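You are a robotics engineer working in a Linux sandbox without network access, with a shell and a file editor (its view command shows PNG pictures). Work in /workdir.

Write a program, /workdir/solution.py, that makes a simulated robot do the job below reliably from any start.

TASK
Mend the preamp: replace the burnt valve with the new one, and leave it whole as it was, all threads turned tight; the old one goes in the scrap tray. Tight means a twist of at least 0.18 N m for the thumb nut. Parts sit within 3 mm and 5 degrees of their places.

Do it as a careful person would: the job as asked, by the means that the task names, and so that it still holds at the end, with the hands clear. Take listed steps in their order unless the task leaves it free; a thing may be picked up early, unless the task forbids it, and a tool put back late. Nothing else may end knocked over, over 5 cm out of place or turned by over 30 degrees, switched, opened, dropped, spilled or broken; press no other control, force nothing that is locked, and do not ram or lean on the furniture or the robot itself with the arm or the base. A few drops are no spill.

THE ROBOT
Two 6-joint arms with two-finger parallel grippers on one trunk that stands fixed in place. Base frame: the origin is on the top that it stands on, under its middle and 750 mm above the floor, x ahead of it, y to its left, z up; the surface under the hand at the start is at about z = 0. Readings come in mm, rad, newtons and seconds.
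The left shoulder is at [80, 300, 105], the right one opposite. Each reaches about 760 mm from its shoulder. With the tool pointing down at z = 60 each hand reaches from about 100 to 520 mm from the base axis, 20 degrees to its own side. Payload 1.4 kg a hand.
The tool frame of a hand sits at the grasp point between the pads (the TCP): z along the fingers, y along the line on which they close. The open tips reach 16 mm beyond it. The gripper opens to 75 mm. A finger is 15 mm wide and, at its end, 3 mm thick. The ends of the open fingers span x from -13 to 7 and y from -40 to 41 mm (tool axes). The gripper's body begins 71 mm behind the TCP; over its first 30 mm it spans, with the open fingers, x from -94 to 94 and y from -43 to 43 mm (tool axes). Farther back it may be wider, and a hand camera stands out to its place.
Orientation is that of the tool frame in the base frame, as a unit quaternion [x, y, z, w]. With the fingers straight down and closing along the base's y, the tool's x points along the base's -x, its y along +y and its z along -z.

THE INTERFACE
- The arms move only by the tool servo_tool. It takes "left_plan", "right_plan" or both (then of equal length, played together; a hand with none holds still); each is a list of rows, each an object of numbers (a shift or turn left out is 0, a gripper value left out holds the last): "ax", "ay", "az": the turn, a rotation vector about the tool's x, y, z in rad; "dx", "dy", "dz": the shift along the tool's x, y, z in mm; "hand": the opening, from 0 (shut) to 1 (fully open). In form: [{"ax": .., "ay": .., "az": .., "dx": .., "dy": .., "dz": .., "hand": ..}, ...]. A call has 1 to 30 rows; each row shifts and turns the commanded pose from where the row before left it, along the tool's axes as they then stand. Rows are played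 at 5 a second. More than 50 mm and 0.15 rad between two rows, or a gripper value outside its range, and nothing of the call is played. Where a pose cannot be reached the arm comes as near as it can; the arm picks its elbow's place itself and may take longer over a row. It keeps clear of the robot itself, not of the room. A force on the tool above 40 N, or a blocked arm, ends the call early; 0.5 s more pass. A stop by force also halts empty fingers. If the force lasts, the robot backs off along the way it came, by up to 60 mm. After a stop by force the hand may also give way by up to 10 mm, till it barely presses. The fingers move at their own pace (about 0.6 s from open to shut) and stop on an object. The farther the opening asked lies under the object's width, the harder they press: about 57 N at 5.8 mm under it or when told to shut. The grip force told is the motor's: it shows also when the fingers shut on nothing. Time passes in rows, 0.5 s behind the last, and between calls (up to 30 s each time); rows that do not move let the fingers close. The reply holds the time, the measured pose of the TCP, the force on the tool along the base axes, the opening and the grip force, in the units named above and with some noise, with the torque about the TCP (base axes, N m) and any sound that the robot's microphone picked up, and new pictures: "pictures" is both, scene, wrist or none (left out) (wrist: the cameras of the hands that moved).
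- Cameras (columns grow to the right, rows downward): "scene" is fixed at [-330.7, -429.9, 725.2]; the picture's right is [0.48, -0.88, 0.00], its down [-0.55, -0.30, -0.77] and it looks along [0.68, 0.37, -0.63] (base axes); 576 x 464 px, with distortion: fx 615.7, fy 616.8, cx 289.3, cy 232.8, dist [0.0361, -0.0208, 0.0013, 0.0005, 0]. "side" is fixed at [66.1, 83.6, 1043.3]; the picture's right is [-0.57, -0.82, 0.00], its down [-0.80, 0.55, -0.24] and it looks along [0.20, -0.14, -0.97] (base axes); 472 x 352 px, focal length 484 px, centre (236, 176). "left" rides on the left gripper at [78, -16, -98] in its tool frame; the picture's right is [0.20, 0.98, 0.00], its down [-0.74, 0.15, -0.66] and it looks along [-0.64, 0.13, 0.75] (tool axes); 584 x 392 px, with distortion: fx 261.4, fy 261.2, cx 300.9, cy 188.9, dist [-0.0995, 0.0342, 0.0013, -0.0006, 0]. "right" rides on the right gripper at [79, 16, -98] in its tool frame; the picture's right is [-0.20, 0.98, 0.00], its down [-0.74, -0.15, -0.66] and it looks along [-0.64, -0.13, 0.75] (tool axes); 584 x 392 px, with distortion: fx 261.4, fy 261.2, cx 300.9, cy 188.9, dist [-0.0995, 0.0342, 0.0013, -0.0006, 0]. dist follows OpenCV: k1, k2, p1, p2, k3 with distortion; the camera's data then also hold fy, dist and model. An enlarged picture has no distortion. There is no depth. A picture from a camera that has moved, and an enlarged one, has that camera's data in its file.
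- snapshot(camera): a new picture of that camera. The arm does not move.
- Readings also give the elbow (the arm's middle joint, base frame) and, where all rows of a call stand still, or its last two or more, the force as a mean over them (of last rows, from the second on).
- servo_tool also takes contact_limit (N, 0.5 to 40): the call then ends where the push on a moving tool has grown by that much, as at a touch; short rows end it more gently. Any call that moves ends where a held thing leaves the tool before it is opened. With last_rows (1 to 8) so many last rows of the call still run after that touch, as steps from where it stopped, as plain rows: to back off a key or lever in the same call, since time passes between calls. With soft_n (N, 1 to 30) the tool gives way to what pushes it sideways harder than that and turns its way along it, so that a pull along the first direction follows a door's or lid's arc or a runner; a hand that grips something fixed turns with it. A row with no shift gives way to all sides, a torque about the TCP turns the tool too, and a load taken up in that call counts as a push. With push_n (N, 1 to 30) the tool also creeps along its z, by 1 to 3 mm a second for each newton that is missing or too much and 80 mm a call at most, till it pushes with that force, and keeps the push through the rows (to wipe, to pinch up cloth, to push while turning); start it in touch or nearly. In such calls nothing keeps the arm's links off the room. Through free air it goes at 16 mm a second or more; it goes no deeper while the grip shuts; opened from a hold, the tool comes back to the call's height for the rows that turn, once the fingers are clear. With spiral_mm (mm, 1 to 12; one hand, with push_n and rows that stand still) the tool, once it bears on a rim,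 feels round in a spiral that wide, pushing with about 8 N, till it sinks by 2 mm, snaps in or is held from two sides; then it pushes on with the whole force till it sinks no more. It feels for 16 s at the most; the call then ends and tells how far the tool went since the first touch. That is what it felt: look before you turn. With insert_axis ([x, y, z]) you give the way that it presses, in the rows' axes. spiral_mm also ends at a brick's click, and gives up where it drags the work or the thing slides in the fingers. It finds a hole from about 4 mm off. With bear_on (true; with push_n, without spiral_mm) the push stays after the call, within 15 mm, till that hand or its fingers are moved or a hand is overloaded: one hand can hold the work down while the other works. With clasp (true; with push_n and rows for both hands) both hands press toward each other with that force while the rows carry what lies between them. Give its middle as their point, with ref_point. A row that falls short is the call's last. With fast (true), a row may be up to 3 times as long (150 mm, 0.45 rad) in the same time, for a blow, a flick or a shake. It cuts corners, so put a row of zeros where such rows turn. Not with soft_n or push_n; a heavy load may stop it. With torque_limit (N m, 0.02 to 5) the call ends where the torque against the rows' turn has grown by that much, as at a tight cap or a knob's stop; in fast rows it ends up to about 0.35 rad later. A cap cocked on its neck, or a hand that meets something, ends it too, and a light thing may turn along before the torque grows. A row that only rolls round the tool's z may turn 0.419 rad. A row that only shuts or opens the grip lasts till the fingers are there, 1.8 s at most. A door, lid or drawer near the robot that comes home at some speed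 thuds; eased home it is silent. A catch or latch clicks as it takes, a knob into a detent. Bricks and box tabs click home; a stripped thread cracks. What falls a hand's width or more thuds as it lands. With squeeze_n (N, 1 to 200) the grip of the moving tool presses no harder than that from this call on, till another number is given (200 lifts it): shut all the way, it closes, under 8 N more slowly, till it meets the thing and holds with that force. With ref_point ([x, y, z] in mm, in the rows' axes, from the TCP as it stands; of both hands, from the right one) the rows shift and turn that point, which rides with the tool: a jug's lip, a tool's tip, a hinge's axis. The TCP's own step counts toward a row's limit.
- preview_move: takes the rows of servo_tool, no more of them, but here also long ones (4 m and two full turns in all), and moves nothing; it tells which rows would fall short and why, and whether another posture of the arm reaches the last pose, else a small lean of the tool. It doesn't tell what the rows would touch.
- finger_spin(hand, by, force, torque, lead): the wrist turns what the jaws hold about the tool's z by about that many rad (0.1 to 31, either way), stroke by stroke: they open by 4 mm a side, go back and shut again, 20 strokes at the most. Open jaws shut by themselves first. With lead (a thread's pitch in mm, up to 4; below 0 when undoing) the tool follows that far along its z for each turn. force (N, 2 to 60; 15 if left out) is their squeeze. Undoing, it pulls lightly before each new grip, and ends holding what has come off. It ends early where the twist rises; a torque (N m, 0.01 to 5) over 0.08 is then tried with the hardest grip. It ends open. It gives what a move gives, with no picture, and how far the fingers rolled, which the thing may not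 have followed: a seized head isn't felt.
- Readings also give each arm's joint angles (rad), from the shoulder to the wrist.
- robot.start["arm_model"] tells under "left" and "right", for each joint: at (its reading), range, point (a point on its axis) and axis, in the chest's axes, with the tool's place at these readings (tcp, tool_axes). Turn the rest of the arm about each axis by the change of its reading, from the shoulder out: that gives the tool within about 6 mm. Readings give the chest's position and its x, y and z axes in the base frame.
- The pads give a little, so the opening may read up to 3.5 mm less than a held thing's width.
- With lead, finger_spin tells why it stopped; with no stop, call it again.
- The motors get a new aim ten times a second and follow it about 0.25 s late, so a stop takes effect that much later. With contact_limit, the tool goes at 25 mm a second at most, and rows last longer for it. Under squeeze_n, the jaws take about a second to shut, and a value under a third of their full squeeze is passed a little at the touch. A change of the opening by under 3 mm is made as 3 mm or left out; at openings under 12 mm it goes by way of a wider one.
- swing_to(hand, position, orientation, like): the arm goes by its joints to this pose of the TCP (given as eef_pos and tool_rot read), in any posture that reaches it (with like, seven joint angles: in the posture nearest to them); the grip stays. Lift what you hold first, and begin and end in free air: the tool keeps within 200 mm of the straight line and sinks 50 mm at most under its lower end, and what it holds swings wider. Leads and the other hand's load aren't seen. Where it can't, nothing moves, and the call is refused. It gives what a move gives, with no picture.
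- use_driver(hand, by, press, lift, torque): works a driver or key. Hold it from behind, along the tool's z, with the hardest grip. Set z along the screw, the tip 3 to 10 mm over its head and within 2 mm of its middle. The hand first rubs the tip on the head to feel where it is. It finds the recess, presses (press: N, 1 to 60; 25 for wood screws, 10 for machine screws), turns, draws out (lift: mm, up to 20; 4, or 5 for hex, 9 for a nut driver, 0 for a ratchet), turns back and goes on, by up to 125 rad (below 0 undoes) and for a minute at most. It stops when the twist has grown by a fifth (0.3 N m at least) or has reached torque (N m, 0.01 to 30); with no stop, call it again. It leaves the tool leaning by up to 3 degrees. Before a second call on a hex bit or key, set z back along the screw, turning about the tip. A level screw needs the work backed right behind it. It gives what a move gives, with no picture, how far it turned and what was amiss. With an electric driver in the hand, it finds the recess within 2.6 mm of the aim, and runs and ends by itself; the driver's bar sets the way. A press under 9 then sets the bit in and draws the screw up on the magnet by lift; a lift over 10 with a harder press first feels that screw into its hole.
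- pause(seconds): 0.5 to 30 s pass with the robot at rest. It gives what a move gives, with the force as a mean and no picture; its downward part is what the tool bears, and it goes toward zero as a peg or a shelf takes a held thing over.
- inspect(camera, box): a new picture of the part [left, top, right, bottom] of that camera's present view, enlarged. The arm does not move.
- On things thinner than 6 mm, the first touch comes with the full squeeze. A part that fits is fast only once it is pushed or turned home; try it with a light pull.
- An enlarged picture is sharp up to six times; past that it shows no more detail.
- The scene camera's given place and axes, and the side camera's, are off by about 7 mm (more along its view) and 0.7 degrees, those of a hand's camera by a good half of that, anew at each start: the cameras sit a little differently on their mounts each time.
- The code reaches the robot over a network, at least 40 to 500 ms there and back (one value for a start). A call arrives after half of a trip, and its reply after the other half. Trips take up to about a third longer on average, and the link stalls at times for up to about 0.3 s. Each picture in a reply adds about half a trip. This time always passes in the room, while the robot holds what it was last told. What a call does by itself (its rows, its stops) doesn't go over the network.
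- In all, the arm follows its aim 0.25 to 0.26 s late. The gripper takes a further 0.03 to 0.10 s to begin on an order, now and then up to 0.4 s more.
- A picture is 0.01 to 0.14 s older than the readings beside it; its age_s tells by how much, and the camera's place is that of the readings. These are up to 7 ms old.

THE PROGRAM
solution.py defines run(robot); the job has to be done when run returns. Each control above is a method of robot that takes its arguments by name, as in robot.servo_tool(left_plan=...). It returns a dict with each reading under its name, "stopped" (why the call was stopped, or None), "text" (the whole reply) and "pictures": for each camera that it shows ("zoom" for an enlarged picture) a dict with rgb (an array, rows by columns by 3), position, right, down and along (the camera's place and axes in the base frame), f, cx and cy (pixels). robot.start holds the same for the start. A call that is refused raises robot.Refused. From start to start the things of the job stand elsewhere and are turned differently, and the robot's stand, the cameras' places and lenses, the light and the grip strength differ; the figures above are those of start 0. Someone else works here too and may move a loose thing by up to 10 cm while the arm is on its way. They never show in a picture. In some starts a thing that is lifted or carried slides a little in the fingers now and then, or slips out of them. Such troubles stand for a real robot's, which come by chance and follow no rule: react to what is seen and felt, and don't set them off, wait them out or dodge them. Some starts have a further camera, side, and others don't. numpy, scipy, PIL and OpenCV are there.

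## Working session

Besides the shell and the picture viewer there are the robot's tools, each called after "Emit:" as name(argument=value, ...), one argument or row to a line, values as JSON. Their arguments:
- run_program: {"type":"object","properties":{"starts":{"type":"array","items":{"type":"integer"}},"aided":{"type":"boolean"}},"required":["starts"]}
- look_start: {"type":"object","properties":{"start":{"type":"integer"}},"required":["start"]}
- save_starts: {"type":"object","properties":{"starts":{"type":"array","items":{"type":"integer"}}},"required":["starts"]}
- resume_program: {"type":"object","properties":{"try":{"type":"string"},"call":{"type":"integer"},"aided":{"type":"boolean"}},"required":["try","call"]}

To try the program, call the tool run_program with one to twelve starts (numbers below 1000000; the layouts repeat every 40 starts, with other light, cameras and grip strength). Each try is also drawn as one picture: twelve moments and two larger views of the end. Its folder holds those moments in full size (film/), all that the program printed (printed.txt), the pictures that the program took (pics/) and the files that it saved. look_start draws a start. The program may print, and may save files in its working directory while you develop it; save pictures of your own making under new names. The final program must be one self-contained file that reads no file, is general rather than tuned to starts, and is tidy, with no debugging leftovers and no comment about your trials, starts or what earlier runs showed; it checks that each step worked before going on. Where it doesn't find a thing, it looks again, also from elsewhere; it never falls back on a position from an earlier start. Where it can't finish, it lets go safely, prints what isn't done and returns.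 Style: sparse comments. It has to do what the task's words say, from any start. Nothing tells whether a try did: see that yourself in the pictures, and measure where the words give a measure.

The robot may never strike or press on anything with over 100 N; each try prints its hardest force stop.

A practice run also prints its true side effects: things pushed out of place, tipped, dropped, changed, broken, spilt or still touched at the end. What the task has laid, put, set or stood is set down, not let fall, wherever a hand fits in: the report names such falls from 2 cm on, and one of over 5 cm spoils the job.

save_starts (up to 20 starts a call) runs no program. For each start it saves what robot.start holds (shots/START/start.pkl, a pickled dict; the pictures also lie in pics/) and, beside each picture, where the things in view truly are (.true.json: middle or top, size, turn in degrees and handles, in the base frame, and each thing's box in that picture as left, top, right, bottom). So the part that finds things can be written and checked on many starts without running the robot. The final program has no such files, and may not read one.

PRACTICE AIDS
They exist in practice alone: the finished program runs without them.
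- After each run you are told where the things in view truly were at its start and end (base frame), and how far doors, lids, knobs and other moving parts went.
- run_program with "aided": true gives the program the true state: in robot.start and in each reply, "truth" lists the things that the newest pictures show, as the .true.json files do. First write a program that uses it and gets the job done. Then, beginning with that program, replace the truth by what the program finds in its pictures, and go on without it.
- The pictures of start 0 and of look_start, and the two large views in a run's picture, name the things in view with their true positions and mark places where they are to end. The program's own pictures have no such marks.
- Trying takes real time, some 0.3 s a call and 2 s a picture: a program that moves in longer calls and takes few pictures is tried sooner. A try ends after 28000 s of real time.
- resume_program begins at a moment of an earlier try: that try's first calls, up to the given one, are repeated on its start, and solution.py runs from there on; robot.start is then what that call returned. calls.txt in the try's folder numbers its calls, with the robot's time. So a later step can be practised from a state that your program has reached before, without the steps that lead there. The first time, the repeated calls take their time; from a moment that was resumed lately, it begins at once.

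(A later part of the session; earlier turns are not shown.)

View /workdir/v/a.png

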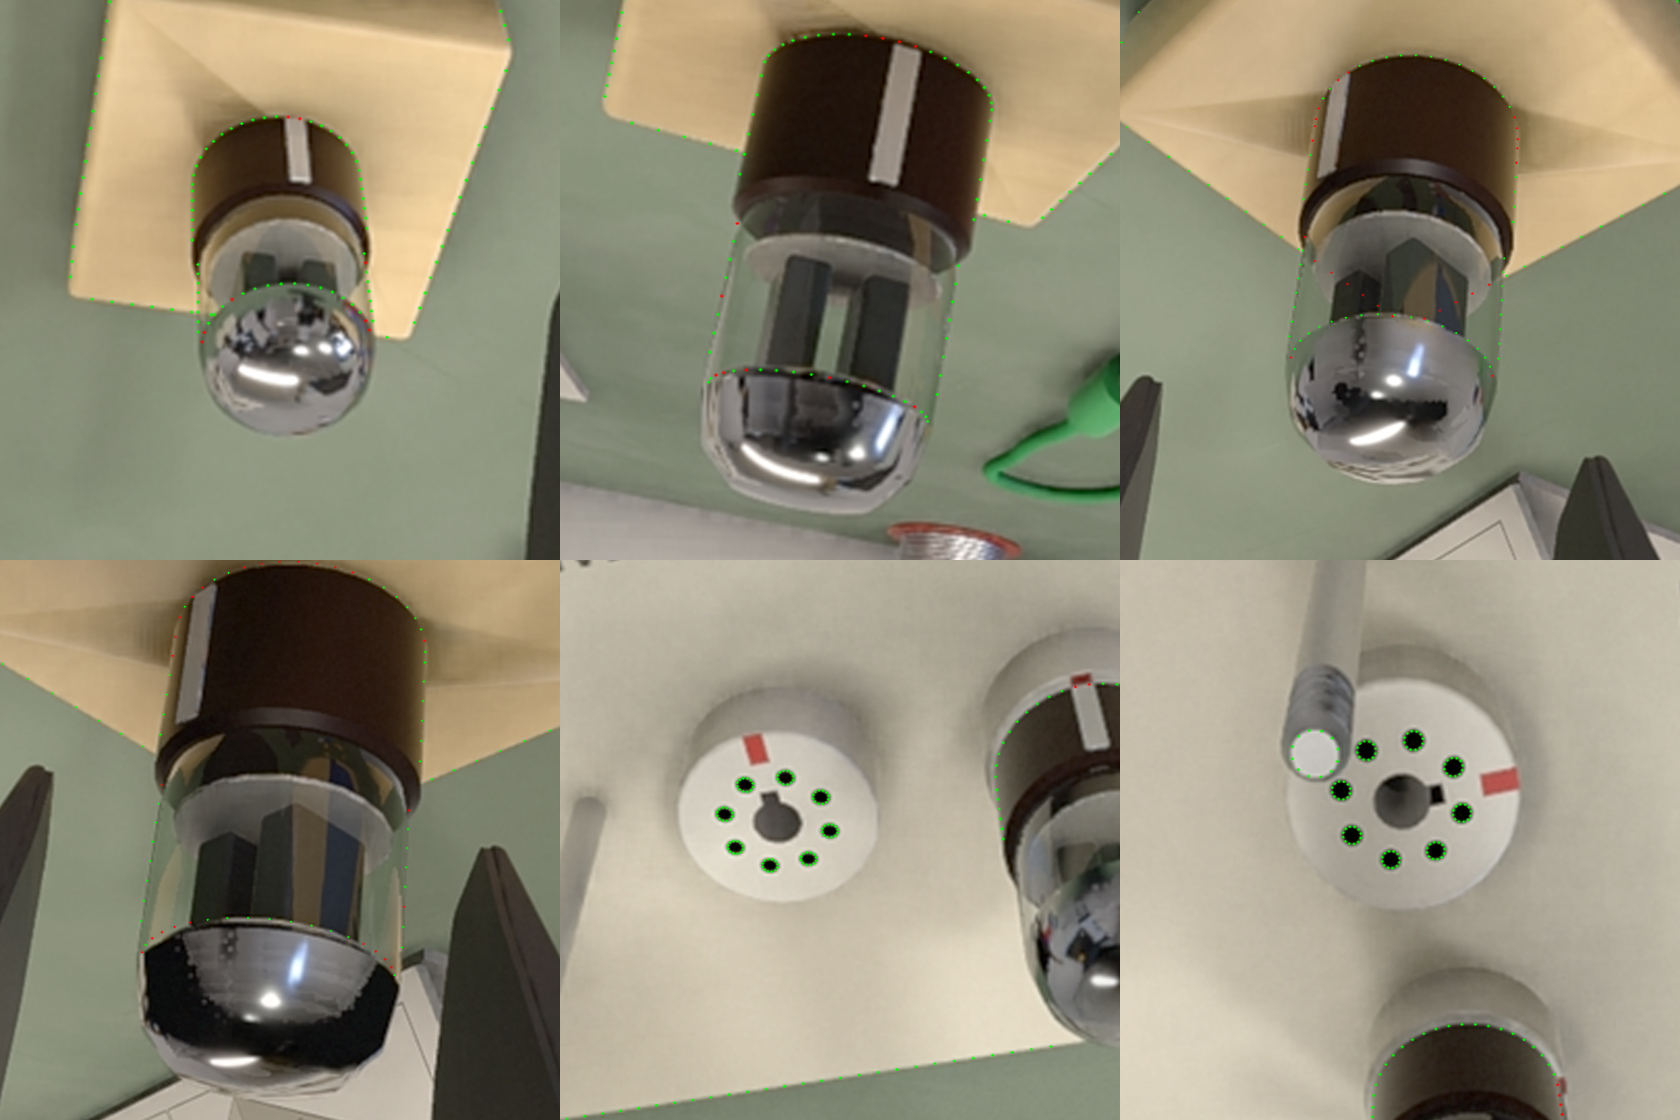

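```bash
cd /workdir; ls; ls src runs | head -60; wc -l src/*.py; cat src/v0.py
```

```text
__pycache__
ana1.py
cal2.py
cal_fing.py
cal_pre.py
dv.py
fake.py
fing.pkl
hold.pkl
kin.py
lg.sh
mk.sh
mont.py
pics
pre.pkl
runs
shots
solution.py
src
start0
summ.py
t_search.py
tr.py
v
viewlog.py
runs:
003_start0
004_start0
005_start1
005_start2
005_start8
005_start9
006_start1
006_start8
007_start8
008_start8
009_start2
009_start8
010_start13
010_start2
010_start22
010_start8
011_start2
011_start22
011_start8

src:
a0.py
dbg.py
devlib.py
e1.py
e2.py
e3.py
e4.py
j0.py
v0.py
  228 src/a0.py
   67 src/dbg.py
   80 src/devlib.py
   39 src/e1.py
   47 src/e2.py
   33 src/e3.py
   31 src/e4.py
  271 src/j0.py
  381 src/v0.py
 1177 total
import cv2
import numpy as np
from scipy.ndimage import gaussian_filter1d
from scipy.spatial.transform import Rotation

rad = np.radians
X, Y, Z = np.eye(3)


# ---------------------------------------------------------------- poses

def pose(p=(0, 0, 0), turn=(0, 0, 0)):
    T = np.eye(4)
    T[:3, :3] = cv2.Rodrigues(np.array(turn, float))[0]
    T[:3, 3] = p
    return T


def inv(T):
    out = np.eye(4)
    out[:3, :3] = T[:3, :3].T
    out[:3, 3] = -T[:3, :3].T @ T[:3, 3]
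    return out


def apply(T, P):
    return np.asarray(P, float) @ T[:3, :3].T + T[:3, 3]


def turn_of(T):
    return Rotation.from_matrix(T[:3, :3]).as_rotvec()


def yaw_of(T):
    return np.arctan2(T[1, 0], T[0, 0])


def wrap(a, period=2 * np.pi):
    return (a + period / 2) % period - period / 2


def unit(v):
    return v / np.maximum(np.linalg.norm(v, axis=-1, keepdims=True), 1e-9)


def norm(v):
    return float(np.linalg.norm(v))


def frame(axes, p):
    T = np.eye(4)
    T[:3, :3] = Rotation.from_matrix(np.column_stack(axes)).as_matrix()
    T[:3, 3] = p
    return T


# ---------------------------------------------------------------- pictures

class Picture:
    def __init__(self, data):
        self.rgb = data['rgb'].astype(np.float32)
        self.size = np.array(self.rgb.shape[1::-1])
        self.f = np.array([data['f'], data.get('fy', data['f'])])
        self.c = np.array([data['cx'], data['cy']]) - 0.5
        self.dist = np.array(data.get('dist', np.zeros(5)), float)
        self.stated = frame([data['right'], data['down'], data['along']], data['position'])
        self.hidden = np.zeros(self.rgb.shape[:2], np.uint8)

    def project(self, P):
        z = np.maximum(P[..., 2], 1.0)
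        x, y = np.clip(P[..., 0] / z, -3, 3), np.clip(P[..., 1] / z, -3, 3)
        k1, k2, p1, p2 = self.dist[:4]
        r = x * x + y * y
        k = 1 + k1 * r + k2 * r * r
        u = x * k + 2 * p1 * x * y + p2 * (r + 2 * x * x)
        v = y * k + p1 * (r + 2 * y * y) + 2 * p2 * x * y
        return np.stack([u, v], -1) * self.f + self.c

    def rays(self, uv):
        K = np.array([[self.f[0], 0, self.c[0]], [0, self.f[1], self.c[1]], [0, 0, 1]])
        xy = cv2.undistortPoints(np.array(uv, float).reshape(-1, 1, 2), K, self.dist).reshape(-1, 2)
        return np.column_stack([xy, np.ones(len(xy))])

    def shows(self, uv, border=2):
        inside = ((uv >= border) & (uv <= self.size - 1 - border)).all(-1)
        ij = np.clip(np.rint(uv), 0, self.size - 1).astype(int)
        return inside & (self.hidden[ij[..., 1], ij[..., 0]] == 0)

    def sample(self, uv, image=None):
        image = self.rgb if image is None else image
        flat = uv.reshape(-1, 2).astype(np.float32)
        padded = np.pad(flat, ((0, -len(flat) % 256 or 256), (0, 0))).reshape(-1, 256, 2)
        out = cv2.remap(image, padded, None, cv2.INTER_LINEAR, borderMode=cv2.BORDER_REPLICATE)
        return out.reshape(-1, *image.shape[2:])[:len(flat)].reshape(*uv.shape[:-1], *image.shape[2:])

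    def hide(self, P, margin=3):
        hull = cv2.convexHull(np.rint(self.project(P)).astype(np.int32))
        cv2.fillConvexPoly(self.hidden, hull, 1)
        cv2.polylines(self.hidden, [hull], True, 1, 2 * margin)


# ---------------------------------------------------------------- outlines
# An outline is an array with a row for each edge point: the point, the edge's direction,
# a point on its inner side, and the colour by which that side exceeds the other (zero: any).

ANY = (0, 0, 0)
DARK = (-0.4, -0.4, -0.2)
LIGHT = (0.7, 0.2, 0.1)
BRASS = (0.9, 0.2, -1.0)
WOOD = (0.9, 0.1, -0.6)
RED = (0.9, -0.9, 0)


def edge(P, D, inner, colour):
    return np.hstack(np.broadcast_arrays(P, D, np.array(inner, float), np.array(colour, float)))


def line(a, b, inner, colour, step=4.0, n=None):
    a, b = np.array(a, float), np.array(b, float)
    n = n or max(2, int(norm(b - a) / step))
    return edge(a + (b - a) * ((np.arange(n) + 0.5) / n)[:, None], unit(b - a), inner, colour)


class Box:
    def __init__(self, low, high, colour, r=0.0, creases=True, foot=True):
        self.low, self.high = np.array(low, float), np.array(high, float)
        self.colour, self.r, self.creases, self.foot = colour, r, creases, foot

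    def outline(self, eye):
        mid, half = (self.low + self.high) / 2, (self.high - self.low) / 2 - self.r
        parts = []
        for k in range(3):
            i, j = (k + 1) % 3, (k + 2) % 3
            for si, sj in ((1, 1), (1, -1), (-1, 1), (-1, -1)):
                ni, nj, along = si * np.eye(3)[i], sj * np.eye(3)[j], np.eye(3)[k]
                if not self.foot and (ni + nj)[2] < 0:
                    continue
                core = mid + ni * half[i] + nj * half[j]
                a, b = (eye - core) @ ni, (eye - core) @ nj
                if (a > self.r) != (b > self.r):
                    side = unit(ni * abs(b) + nj * abs(a))
                    core, colour = core + self.r * side, self.colour
                elif a > self.r and self.creases and min(a, b) > 0.12 * max(a, b):
                    core, colour = core + self.r * unit(ni + nj), ANY
                else:
                    continue
                reach = along * (half[k] - 1)
                parts.append(line(core - reach, core + reach, mid, colour))
        return np.vstack(parts) if parts else np.zeros((0, 12))

    def span(self, P, V):
        V = np.where(np.abs(V) < 1e-9, 1e-9, V)
        a, b = (self.low + 0.2 - P) / V, (self.high - 0.2 - P) / V
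        return np.minimum(a, b).max(-1), np.maximum(a, b).min(-1)

    def gap(self, P):
        out = np.maximum(self.low - P, P - self.high)
        return np.linalg.norm(np.maximum(out, 0), axis=-1) + np.minimum(out.max(-1), 0)

    def points(self):
        sides = [np.linspace(a, b, int((b - a) / 30) + 2) for a, b in zip(self.low, self.high)]
        return np.stack(np.meshgrid(*sides), -1).reshape(-1, 3)


class Cylinder:
    def __init__(self, x, y, r, z0, z1, colour, top=True, foot=True, sides=True):
        self.at, self.r, self.z0, self.z1 = np.array([x, y, 0.0]), r, z0, z1
        self.colour, self.top, self.foot, self.sides = colour, top, foot, sides

    def outline(self, eye):
        to_eye = (eye - self.at)[:2]
        facing = np.arctan2(to_eye[1], to_eye[0])
        limb = np.arccos(min(1.0, self.r / max(norm(to_eye), 1e-6)))
        mid = self.at + Z * (self.z0 + self.z1) / 2
        a = np.linspace(-np.pi, np.pi, max(12, int(self.r * 3)), endpoint=False)
        out = np.column_stack([np.cos(a), np.sin(a), 0 * a])
        ring, tangent = self.at + self.r * out, np.cross(Z, out)
        near = np.abs(wrap(a - facing)) < limb
        parts = [np.zeros((0, 12))]
        for z, wanted, seen in ((self.z1, self.top, eye[2] > self.z1), (self.z0, self.foot, eye[2] < self.z0)):
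            if wanted:
                rim = near != seen
                parts.append(edge(ring[rim] + Z * z, tangent[rim], mid, self.colour))
                if seen:
                    parts.append(edge(ring[near] + Z * z, tangent[near], mid, ANY))
        if self.sides and limb > 0.5:
            for b in (facing - limb, facing + limb):
                p = self.at + self.r * np.array([np.cos(b), np.sin(b), 0])
                parts.append(line(p + Z * self.z0, p + Z * self.z1, mid, self.colour, 2.5))
        return np.vstack(parts)

    def span(self, P, V):
        p, v = (P - self.at)[..., :2], V[..., :2]
        a = np.maximum((v * v).sum(-1), 1e-12)
        b = (p * v).sum(-1) / a
        disc = b * b - ((p * p).sum(-1) - (self.r - 0.2) ** 2) / a
        root = np.sqrt(np.maximum(disc, 0))
        vz = np.where(np.abs(V[..., 2]) < 1e-9, 1e-9, V[..., 2])
        lo, hi = (self.z0 + 0.2 - P[..., 2]) / vz, (self.z1 - 0.2 - P[..., 2]) / vz
        return np.maximum(-b - root, np.minimum(lo, hi)), np.minimum(-b + root, np.maximum(lo, hi))

    def gap(self, P):
        out = np.stack([np.linalg.norm((P - self.at)[..., :2], axis=-1) - self.r,
                        np.maximum(self.z0 - P[..., 2], P[..., 2] - self.z1)], -1)
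        return np.linalg.norm(np.maximum(out, 0), axis=-1) + np.minimum(out.max(-1), 0)

    def points(self):
        return np.array([self.at + (self.r * np.cos(a), self.r * np.sin(a), z)
                         for a in np.arange(12) * np.pi / 6 for z in (self.z0, self.z1)])


class Placed:
    def __init__(self, solid, T):
        self.solid, self.T, self.back = solid, T, inv(T)

    def outline(self, eye):
        rows = self.solid.outline(apply(self.back, eye))
        return np.hstack([apply(self.T, rows[:, :3]), rows[:, 3:6] @ self.back[:3, :3],
                          apply(self.T, rows[:, 6:9]), rows[:, 9:]])

    def span(self, P, V):
        return self.solid.span(apply(self.back, P), V @ self.T[:3, :3])

    def gap(self, P):
        return self.solid.gap(apply(self.back, P))


def clearance(P, solids):
    return np.min([solid.gap(P).min(-1) for solid in solids], axis=0)


def blocked(P, eye, solids):
    V = eye - P
    out = np.zeros(P.shape[:-1], bool)
    for solid in solids:
        enter, leave = solid.span(P, V)
        out |= (enter < leave) & (leave > 0.004) & (enter < 1)
    return out


def shape(solids, screens=()):
    """The outline of these solids as a function of the eye's place."""
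    def outline(eye):
        parts = []
        for solid in solids:
            rows = solid.outline(eye)
            others = [s for s in list(solids) + list(screens) if s is not solid]
            parts.append(rows[~blocked(rows[:, :3], eye, others)])
        return np.vstack(parts)
    return outline


def drawn(pic, rows, T):
    """The pixels of an outline's points and its outward normals there."""
    P = apply(T, rows[:, :3])
    uv = pic.project(P)
    along = unit(pic.project(P + 0.5 * rows[:, 3:6] @ T[:3, :3].T) - uv)
    normal = along[:, ::-1] * (1, -1)
    inward = pic.project(P + 0.5 * unit(apply(T, rows[:, 6:9]) - P)) - uv
    return uv, normal * -np.sign((inward * normal).sum(1) + 1e-12)[:, None]


def in_picture(pic, rows, T):
    uv, normal = drawn(pic, rows, T)
    keep = (apply(T, rows[:, :3])[:, 2] > 15) & pic.shows(uv)
    return rows[keep], uv[keep], normal[keep]


def response(slope, colour):
    signed = -(slope * colour).sum(-1)
    return np.where((colour != 0).any(-1), signed, np.linalg.norm(slope, axis=-1) * 0.58)


def seek_edges(pic, rows, uv, normal, reach):
    """For each edge point, how far along its normal the picture has that edge, and how clearly."""
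    s = np.arange(-reach - 3, reach + 3.01, 0.5)
    across = normal[:, ::-1] * (1, -1)
    grid = uv[:, None] + normal[:, None] * s[:, None]
    profile = sum(pic.sample(grid + k * across[:, None]) for k in (-1.2, 0, 1.2)) / 3
    slope = 2 * gaussian_filter1d(profile, 1.6, axis=1, order=1)
    strength = response(slope, rows[:, None, 9:])
    peak = (strength >= np.roll(strength, 1, 1)) & (strength > np.roll(strength, -1, 1)) & (np.abs(s) <= reach)
    merit = np.where(peak, np.sqrt(np.maximum(strength, 0)) * np.exp(-0.6 * (s / reach) ** 2), 0)
    k, i = np.clip(merit.argmax(1), 1, len(s) - 2), np.arange(len(uv))
    a, b, c = strength[i, k - 1], strength[i, k], strength[i, k + 1]
    offset = s[k] + 0.25 * np.clip((a - c) / np.minimum(a - 2 * b + c, -1e-6), -1, 1)
    return offset, np.where(merit[i, k] > 0, np.clip((b - 1.5) / 6, 0, 1), 0)


class Fit:
    def __init__(self, T, share, count, spread=None):
        self.T, self.share, self.count, self.spread = T, share, count, spread


def fit(pics, outline, T0, mm, deg, pivot=(0, 0, 0), reaches=(6, 4, 3, 2, 2), start=None):
    """Pose of a thing in the camera's frame. It is expected within mm and deg (about the pivot) of T0."""
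    stiff = 1 / np.r_[np.broadcast_to(mm, 3), np.broadcast_to(rad(deg), 3)] ** 2
    base, back = T0 @ pose(pivot), pose(-np.array(pivot, float))
    place = lambda x: base @ pose(x[:3], x[3:]) @ back
    x = np.zeros(6)
    if start is not None:
        moved = inv(base) @ start @ inv(back)
        x = np.r_[moved[:3, 3], turn_of(moved)]
    steps = np.diag([0.05] * 3 + [5e-4] * 3)
    for reach in reaches:
        T = place(x)
        model = outline(inv(T)[:3, 3])
        J, miss, weight = [], [], []
        for pic in pics:
            rows, uv, normal = in_picture(pic, model, T)
            if len(rows):
                offset, clear = seek_edges(pic, rows, uv, normal, reach)
                J.append(np.column_stack([((pic.project(apply(place(x + d), rows[:, :3])) - uv) * normal).sum(1)
                                          / d.sum() for d in steps]))
                miss.append(offset)
                weight.append(clear)
        if sum(map(len, miss)) < 8:
            return Fit(T, 0.0, 0)
        J, miss, weight = np.vstack(J), np.concatenate(miss), np.concatenate(weight)
        dx = np.zeros(6)
        for width in np.geomspace(reach, max(0.4, reach / 5), 6):
            w = weight / (1 + ((miss - J @ dx) / width) ** 2) ** 2
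            H = J.T @ (J * w[:, None]) + np.diag(stiff)
            dx = np.linalg.solve(H, J.T @ (w * miss) - stiff * x)
        x = x + dx
    good = (weight > 0.15) & (np.abs(miss - J @ dx) < 1.0)
    return Fit(place(x), good.mean(), int(good.sum()), np.sqrt(np.diag(np.linalg.inv(H))))


def shifted(pic, outline, T, reach, best=3):
    """Turns of the view, up to reach pixels, that lay the outline on the picture's edges."""
    rows, uv, normal = in_picture(pic, outline(inv(T)[:3, 3]), T)
    if len(rows) < 8:
        return [T]
    pick = slice(None, None, len(rows) // 250 + 1)
    rows, uv, normal = rows[pick], uv[pick], normal[pick]
    soft = cv2.GaussianBlur(np.sqrt(pic.rgb), (0, 0), 1.6)
    s = np.arange(-reach, reach + 1, 2.0)
    grid = np.stack(np.meshgrid(s, s), -1)[:, :, None] + uv
    slope = pic.sample(grid + 1.5 * normal, soft) - pic.sample(grid - 1.5 * normal, soft)
    score = (np.clip(response(slope, rows[:, 9:]), -0.5, 1.2) * pic.shows(grid)).mean(-1).astype(np.float32)
    peaks = np.argwhere(score == cv2.dilate(score, np.ones((5, 5))))
    peaks = sorted(peaks, key=lambda ij: -score[tuple(ij)])[:best]
    centre = uv.mean(0)
    out = []
    for i, j in peaks:
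        a, b = unit(pic.rays([centre, centre + (s[j], s[i])]))
        out.append(pose(turn=np.cross(a, b)) @ T)
    return out


def match(pic, outline, T0, mm, deg, reach=12, pivot=(0, 0, 0)):
    starts = shifted(pic, outline, T0, reach, 2 + reach // 20)
    return max((fit([pic], outline, T0, mm, deg, pivot, (8, 6, 4, 3, 2, 2), T) for T in starts),
               key=lambda f: f.count)


def search(pic, camera, outline, centre, span, turns, step=6.0, best=6):
    """Likely poses of a thing that rests, turned in one of these ways, within span of centre."""
    soft = cv2.GaussianBlur(np.sqrt(pic.rgb), (0, 0), step / 2.2)
    view, found = inv(camera), []
    s = np.arange(-45, 45, step) + step / 2
    shifts = np.stack(np.meshgrid(s, s, 0), -1).reshape(-1, 3)
    tiles = np.arange(-(span // 90), span // 90 + 1) * 90.0
    for tile in np.stack(np.meshgrid(tiles, tiles, 0), -1).reshape(-1, 3):
        for turn in turns:
            T = pose(centre + tile) @ turn
            rows = outline(apply(inv(T), camera[:3, 3]))
            rows = rows[::len(rows) // 70 + 1]
            normal = drawn(pic, rows, view @ T)[1] * step * 0.7
            uv = pic.project(apply(view, apply(T, rows[:, :3]) + shifts[:, None]))
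            slope = pic.sample(uv + normal, soft) - pic.sample(uv - normal, soft)
            clear = np.clip(response(slope, rows[:, 9:]) * np.where(rows[:, 9:].any(1), 1, 0.4), -1, 2)
            shown = pic.shows(uv)
            score = (clear * shown).sum(1) / (0.7 * shown.sum(1) + 0.3 * len(rows))
            found += [(score[k], pose(shifts[k]) @ T) for k in np.argsort(-score)[:8]]
    out = []
    for _, T in sorted(found, key=lambda f: -f[0]):
        if len(out) < best and all(norm((T - U)[:3, 3]) > 2.5 * step or norm(turn_of(inv(T) @ U)) > 0.2 for U in out):
            out.append(T)
    return out
```

```bash
cd /workdir; cat src/a0.py src/dbg.py
```

```text
# ---------------------------------------------------------------- the arms

# A finger's outline in the tool frame, with the jaws shut; the left hand is the mirror image.
FINGERS = np.array([
    [[5.6, -23.7, -69.9], [7.0, -22.2, -49.8], [7.3, -6.7, -13.2], [7.2, -2.1, 13.0],
     [6.5, 0.1, 14.7], [-5.9, 0.5, 13.1], [-45.0, -1.5, -30.4]],
    [[6.3, 25.7, -62.1], [6.6, 25.5, -54.9], [6.6, 7.9, -12.9], [6.4, 3.2, 13.6],
     [6.0, 0.6, 16.5], [-8.6, 0.0, 10.3], [-45.0, 2.2, -30.3]]])
FINGER_EDGES = ((1, 2), (2, 3), (3, 5), (5, 6), (2, 6), (1, 6), (4, 7), (6, 8), (5, 7))
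RAILS = np.array([[[6.6, -11.5, -64.6], [6.6, -5.5, -64.6]], [[-0.7, 6.0, -71.2], [-0.5, 24.0, -71.3]]])
MOUNTS = {'right': pose([78.6, 16.3, -98.3], rad([-29.51, -36.24, 96.81])),
          'left': pose([78.6, -16.3, -98.7], rad([-34.34, -27.98, 74.72]))}
OPEN = 75.0
TIP = 15.0
STICTION = rad([0.4, 0.8, 0.8, 0.5, 0.5, 0.6])
LAG = rad([0.28, 0.6, 0.62, 0.4, 0.38, 0.45])
SHAKE = (1.5, -1.35, 1.2, -1.05, 0.95, -0.85, 0.75, -0.65, 0.55, -0.45, 0.3, 0)


class Trouble(Exception):
    pass


def hand_pose(p, yaw, lean=0.0, toward=None):
    """Fingers down at p, the camera looking along yaw; the fingers lean toward that bearing."""
    toward = yaw if toward is None else toward
    return pose(p, lean * np.array([np.sin(toward), -np.cos(toward), 0])) @ pose(turn=Z * yaw) @ pose(turn=Y * np.pi)


def blend(A, B, share):
    out = A @ pose(turn=turn_of(inv(A) @ B) * share)
    out[:3, 3] = A[:3, 3] + (B[:3, 3] - A[:3, 3]) * share
    return out


class Arm:
    def __init__(self, robot, side, readings):
        self.robot, self.side, self.readings = robot, side, readings
        model, chest = robot.start['arm_model'][side], np.array(robot.start['chest position'])
        self.used = [i for i, axis in enumerate(model['axis']) if norm(axis) > 0.5]
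        self.zero = np.array(model['at'])[self.used]
        self.low, self.high = (np.array(model['range'])[self.used] + rad([1.2, -1.2])).T
        self.pivots = np.array(model['point'])[self.used] + chest
        self.axes = unit(np.array(model['axis'])[self.used])
        self.home = frame(model['tool_axes'], np.array(model['tcp']) + chest)
        self.mirror = np.array([1, 1 if side == 'right' else -1, 1])
        self.mount, self.lens = MOUNTS[side], Picture(robot.start['pictures'][side])
        self.offset = np.zeros(6)
        self.aim = self.q

    def read(self, name):
        return np.array(self.readings[f'{self.side}_{name}'])

    q = property(lambda self: self.read('joint angles')[self.used])
    width = property(lambda self: float(self.read('width')))
    tool = property(lambda self: self.forward(self.q + self.offset))
    T = tool
    camera = property(lambda self: self.tool @ self.mount)

    def chain(self, q):
        T, points, axes = np.eye(4), [], []
        for point, axis, angle in zip(self.pivots, self.axes, q - self.zero):
            points.append(apply(T, point))
            axes.append(T[:3, :3] @ axis)
            T = T @ pose(point, axis * angle) @ pose(-point)
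        return T @ self.home, np.array(points), np.array(axes)

    def forward(self, q):
        return self.chain(q)[0]

    def solve(self, T, near=None, point=(0, 0, 0)):
        """Motor angles for the true pose T. At a joint's end the point keeps its place and the tool leans."""
        q = np.clip(self.aim if near is None else near, self.low, self.high)
        for _ in range(40):
            now, points, axes = self.chain(q + self.offset)
            p = apply(now, point)
            miss = np.r_[apply(T, point) - p, 25 * turn_of(T @ inv(now))]
            J = np.vstack([np.cross(axes, p - points).T, 25 * axes.T])
            free = np.ones(6, bool)
            for _ in range(3):
                step = np.linalg.solve((J * free).T @ (J * free) + 2 * np.eye(6), (J * free).T @ miss)
                free &= ~(((q <= self.low) & (step < 0)) | ((q >= self.high) & (step > 0)))
            before, q = q, np.clip(q + step * min(1, 0.35 / (np.abs(step).max() + 1e-12)), self.low, self.high)
            if np.abs(q - before).max() < 2e-5:
                break
        return q

    def shortfall(self, T):
        """How far the arm stays from T: degrees of lean, and as many again for each mm."""
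        off = inv(T) @ self.forward(self.solve(T, self.zero) + self.offset)
        return np.degrees(norm(turn_of(off))) + norm(off[:3, 3])

    def call(self, name, **options):
        reply = getattr(self.robot, name)(**options)
        self.readings.update({k: v for k, v in reply.items() if k.startswith(('left_', 'right_'))})
        return reply

    def play(self, aims, opening=None, **options):
        """Lead the motors' aim through these joint angles, after setting the jaws; returns the last reply."""
        rows = [] if opening is None else [{'hand': float(np.clip(opening / OPEN, 0, 1))}]
        T, pace = self.forward(self.aim), 3 if options.get('fast') else 1
        for q in aims:
            goal = self.forward(q)
            whole = inv(T) @ goal
            n = int(max(norm(whole[:3, 3]) / 48, norm(turn_of(whole)) / 0.146) / pace) + 1
            for after in [blend(T, goal, k / n) for k in range(1, n)] + [goal]:
                step, T = inv(T) @ after, after
                rows.append(dict(zip(('dx', 'dy', 'dz', 'ax', 'ay', 'az'),
                                     np.r_[step[:3, 3], turn_of(step)].tolist())))
            self.aim = q
        for k in range(0, len(rows), 30):
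            reply = self.call('servo_tool', **{f'{self.side}_plan': rows[k:k + 30]}, **options)
            reply['cut'] = bool(reply['stopped']) or 'out of reach' in reply['text']
            if reply['cut']:
                break
        if reply['cut'] or {'push_n', 'soft_n'} & set(options):
            self.aim = self.q
        return reply

    def route(self, poses, step=30.0, turn=0.13, point=(0, 0, 0), since=None):
        """Joint angles along straight lines through these true poses."""
        q, T, out = self.q, self.tool if since is None else since, []
        for goal in poses:
            whole = inv(T) @ goal
            n = int(max(norm(whole[:3, 3]) / step, norm(turn_of(whole)) / turn)) + 1
            for k in range(1, n + 1):
                q = self.solve(blend(T, goal, k / n), q, point)
                out.append(q)
            T = goal
        return out

    def led(self, path):
        """The aims that make the motors follow this path despite their friction."""
        out, before, lead = [], self.q, np.clip((self.aim - self.q) / LAG, -1, 1)
        for q in path:
            lead = np.clip(lead + (q - before) / rad(0.1), -1, 1)
            out.append(np.clip(q + lead * LAG, self.low - rad(0.9), self.high + rad(0.9)))
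            before = q
        return out

    def move(self, *poses, step=30.0, turn=0.13, point=(0, 0, 0), free=True, **options):
        """Follow the poses. In free air, what the joints miss is put down to their sag."""
        path = self.route(poses, step, turn, point)
        reply = self.play(self.led(path), **options)
        if free and not reply['cut']:
            self.aim = self.aim + 0.35 * np.clip(self.q - path[-1], -STICTION, STICTION)
        return reply

    def settle(self, T, within=0.8, tries=4, point=(0, 0, 0)):
        """Shake the joints down on to T; returns the distance that is left."""
        goal = self.solve(T, point=point)
        for k in range(tries):
            self.play([np.clip(goal + STICTION * a * (1, 1, -1, 1, 1, 1), self.low - rad(0.9),
                               self.high + rad(0.9)) for a in SHAKE])
            miss = norm(apply(self.tool, point) - apply(self.forward(goal + self.offset), point))
            if miss < within:
                break
            self.aim = self.aim + (0.9 if miss > 2 else 0.5) * (self.q - goal)
        return miss

    def grip(self, opening, squeeze=200):
        return self.play([], opening, squeeze_n=squeeze)

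    def bearing(self, p):
        return np.arctan2(*(np.array(p) - self.pivots[0])[1::-1])

    def box(self, P, zoom):
        """The part of the picture, smaller by zoom, around a point in the camera's frame."""
        half = self.lens.size / zoom / 2
        centre = np.clip(self.lens.project(np.array(P)), half, self.lens.size - half)
        return np.r_[centre - half, centre + half]

    def fingers(self):
        return (FINGERS + np.array([-1, 1])[:, None, None] * Y * self.width / 2) * self.mirror

    def points(self, opening):
        """Points all over the hand, in the tool frame."""
        parts = [Box((-94, -43, -101), (94, 43, -71), ANY).points(), Box((-50, -62, -75), (10, 62, -66), ANY).points()]
        for finger, side in zip(FINGERS, (-1, 1)):
            corners = np.vstack([finger, [[7, 0, -66], [-45, 0, -66]]]) + side * Y * opening / 2
            parts += [np.linspace(corners[i], corners[j], 7) for i, j in FINGER_EDGES]
        return np.vstack(parts) * self.mirror

    def picture(self, box=None, mask=True):
        if box is None:
            reply = self.robot.snapshot(camera=self.side)
        else:
            reply = self.robot.inspect(camera=self.side, box=[int(v) for v in box])
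        pic = Picture(next(iter(reply['pictures'].values())))
        if mask:
            seen = inv(self.mount)
            for finger in self.fingers():
                inner = finger[4, 1]
                pic.hide(apply(seen, np.vstack([finger[2:], [7, inner, -13]])))
                pic.hide(apply(seen, np.vstack([finger[[0, 1, 2, 6]], [[7, inner, -13], [7, inner, -70],
                                                [-45, inner, -70], [6, finger[0, 1], -72]]])))
            pic.hide(apply(seen, np.array([[7, -62, -64], [7, 40, -64], [0, 62, -70], [25, 62, -100],
                                           [25, -62, -100]]) * self.mirror))
        return pic

    def find_camera(self):
        """Measure how the camera sits on its mount from the outline of the open fingers."""
        parts = [line(a, b, a - 20 * Z, DARK, 1.2) for a, b in RAILS * self.mirror]
        for finger in self.fingers():
            parts += [line(a, b, finger.mean(0), DARK, 2.2) for a, b in zip(finger, finger[1:])]
        rows = np.vstack(parts)
        pic, stated = self.picture(mask=False), inv(MOUNTS[self.side])
        starts = []
        for depth in (-7, 0, 7):
            for T in shifted(pic, lambda eye: rows, pose(Z * depth) @ stated, 20, 2):
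                starts.append(pose(apply(T, (0, 0, -25)) - apply(stated, (0, 0, -25))) @ stated)
        best = max((fit([pic], lambda eye: rows, stated, 12, 0.8, MOUNTS[self.side][:3, 3],
                        (10, 8, 6, 4, 3, 2, 2), T) for T in starts), key=lambda f: f.count)
        self.mount = inv(best.T)
        return best.share

    def level(self, seen, height=0.0):
        """Correct the joints' offsets by a thing that stands upright; returns where it stands."""
        loose = np.array([1.0, 1.0, 1.0, 2.0, 1.5, 1.0])
        for _ in range(3):
            T, points, axes = self.chain(self.q + self.offset)
            thing = T @ self.mount @ seen
            miss = np.r_[np.cross(thing[:3, 2], Z)[:2], height - thing[2, 3]]
            J = np.vstack([axes[:, :2].T, np.cross(axes, thing[:3, 3] - points)[:, 2]]) * loose
            self.offset = self.offset + loose * (np.linalg.pinv(J) @ miss)
        return self.camera @ seen


# ---- development only
import pickle,time,os,json
np.set_printoptions(precision=2,suppress=True,linewidth=220)
T00=time.time()
def log(*a):
    with open('log.txt','a') as f: print(*a,file=f)
_call=Arm.call
NCALL=[0]
def _dcall(self,name,**kw):
    r=_call(self,name,**kw);NCALL[0]+=1
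    extra=[l for l in r['text'].split('\n') if not l.startswith(('left_','right_','t:','chest','left joints','right joints','stops so far'))]
    o=' '.join(f"{k[:5]}={len(v) if k.endswith('plan') else v}" for k,v in kw.items())
    if self.side+'_width' in r: log(' ',NCALL[0],o,'t',r['t'],'rt %d'%(time.time()-T00),self.tool[:3,3].round(1),'F',self.read('contact_force'),'T',self.read('ft_torque'),'w',self.width,self.read('finger_force'),'lag',np.degrees(self.aim-self.q).round(1),r['stopped'] or '',extra or '')
    return r
Arm.call=_dcall
_pic=Arm.picture
TAG=[''];NPIC=[0]
def _dpic(self,box=None,mask=True):
    p=_pic(self,box,mask);NCALL[0]+=1
    d={k:v for k,v in p.__dict__.items()}
    d['rgb']=cv2.imencode('.png',p.rgb.astype(np.uint8))[1];d['hidden']=cv2.imencode('.png',p.hidden)[1]
    p.index=NPIC[0];NPIC[0]+=1
    with open('pics.pkl','ab') as f: pickle.dump(dict(tag=TAG[0],pic=d,side=self.side,q=self.q,offset=self.offset.copy(),mount=self.mount,tool=self.tool,width=self.width,call=NCALL[0]),f)
    return p
Arm.picture=_dpic
def note(pic,name,T,solids=None):
    with open('fits.pkl','ab') as f: pickle.dump((pic.index,name,T),f)
def tru(arm,names=('thumb nut','valve cage','valve','burnt valve','preamp','valve holder','scrap tray'),camera='scene'):
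    r=arm.robot.snapshot(camera=camera);NCALL[0]+=1
    log('  TRUTH',[(t['name'],t['centre'],t['yaw'],t['tilt']) for t in r.get('truth',[]) if t['name'] in names])
class _P(pickle.Pickler):
    def persistent_id(self,o):
        if o is self.robot: return 'robot'
        if isinstance(o,type) and globals().get(o.__name__) is o: return o.__name__
class _U(pickle.Unpickler):
    def persistent_load(self,k): return self.robot if k=='robot' else globals()[k]
def _flat(o,seen):
    if type(o).__name__ in ('Job','Arm','Picture','Thing','Box','Cylinder','Placed','Ring','Lathe') :
        if id(o) in seen: return ('@ref',id(o))
        seen[id(o)]=1
        return ('@obj',id(o),type(o).__name__,{k:_flat(v,seen) for k,v in o.__dict__.items() if k!='robot'})
    if isinstance(o,list): return [_flat(v,seen) for v in o]
    if isinstance(o,dict): return {k:_flat(v,seen) for k,v in o.items() if k not in('pictures','truth')}
    return o
def _unflat(o,seen,robot):
    if isinstance(o,tuple) and o and isinstance(o[0],str) and o[0]=='@ref': return seen[o[1]]
    if isinstance(o,tuple) and o and isinstance(o[0],str) and o[0]=='@obj':
        x=object.__new__(globals()[o[2]]);seen[o[1]]=x;x.robot=robot
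        x.__dict__.update({k:_unflat(v,seen,robot) for k,v in o[3].items()});return x
    if isinstance(o,list): return [_unflat(v,seen,robot) for v in o]
    if isinstance(o,dict): return {k:_unflat(v,seen,robot) for k,v in o.items()}
    return o
def checkpoint(job,name):
    TAG[0]=name;log('CHECK',name,'call',NCALL[0])
    pickle.dump((_flat(job,{}),NCALL[0]),open(f'ck_{name}.pkl','wb'))
def restore(robot,path):
    o,NCALL[0]=pickle.load(open(path,'rb'));job=_unflat(o,{},robot)
    job.right.readings=job.left.readings
    return job
def guarded(f):
    def run(robot):
        try: f(robot)
        except Exception as e:
            import traceback;log(traceback.format_exc());print('EXC',repr(e)[:150])
    return run
```

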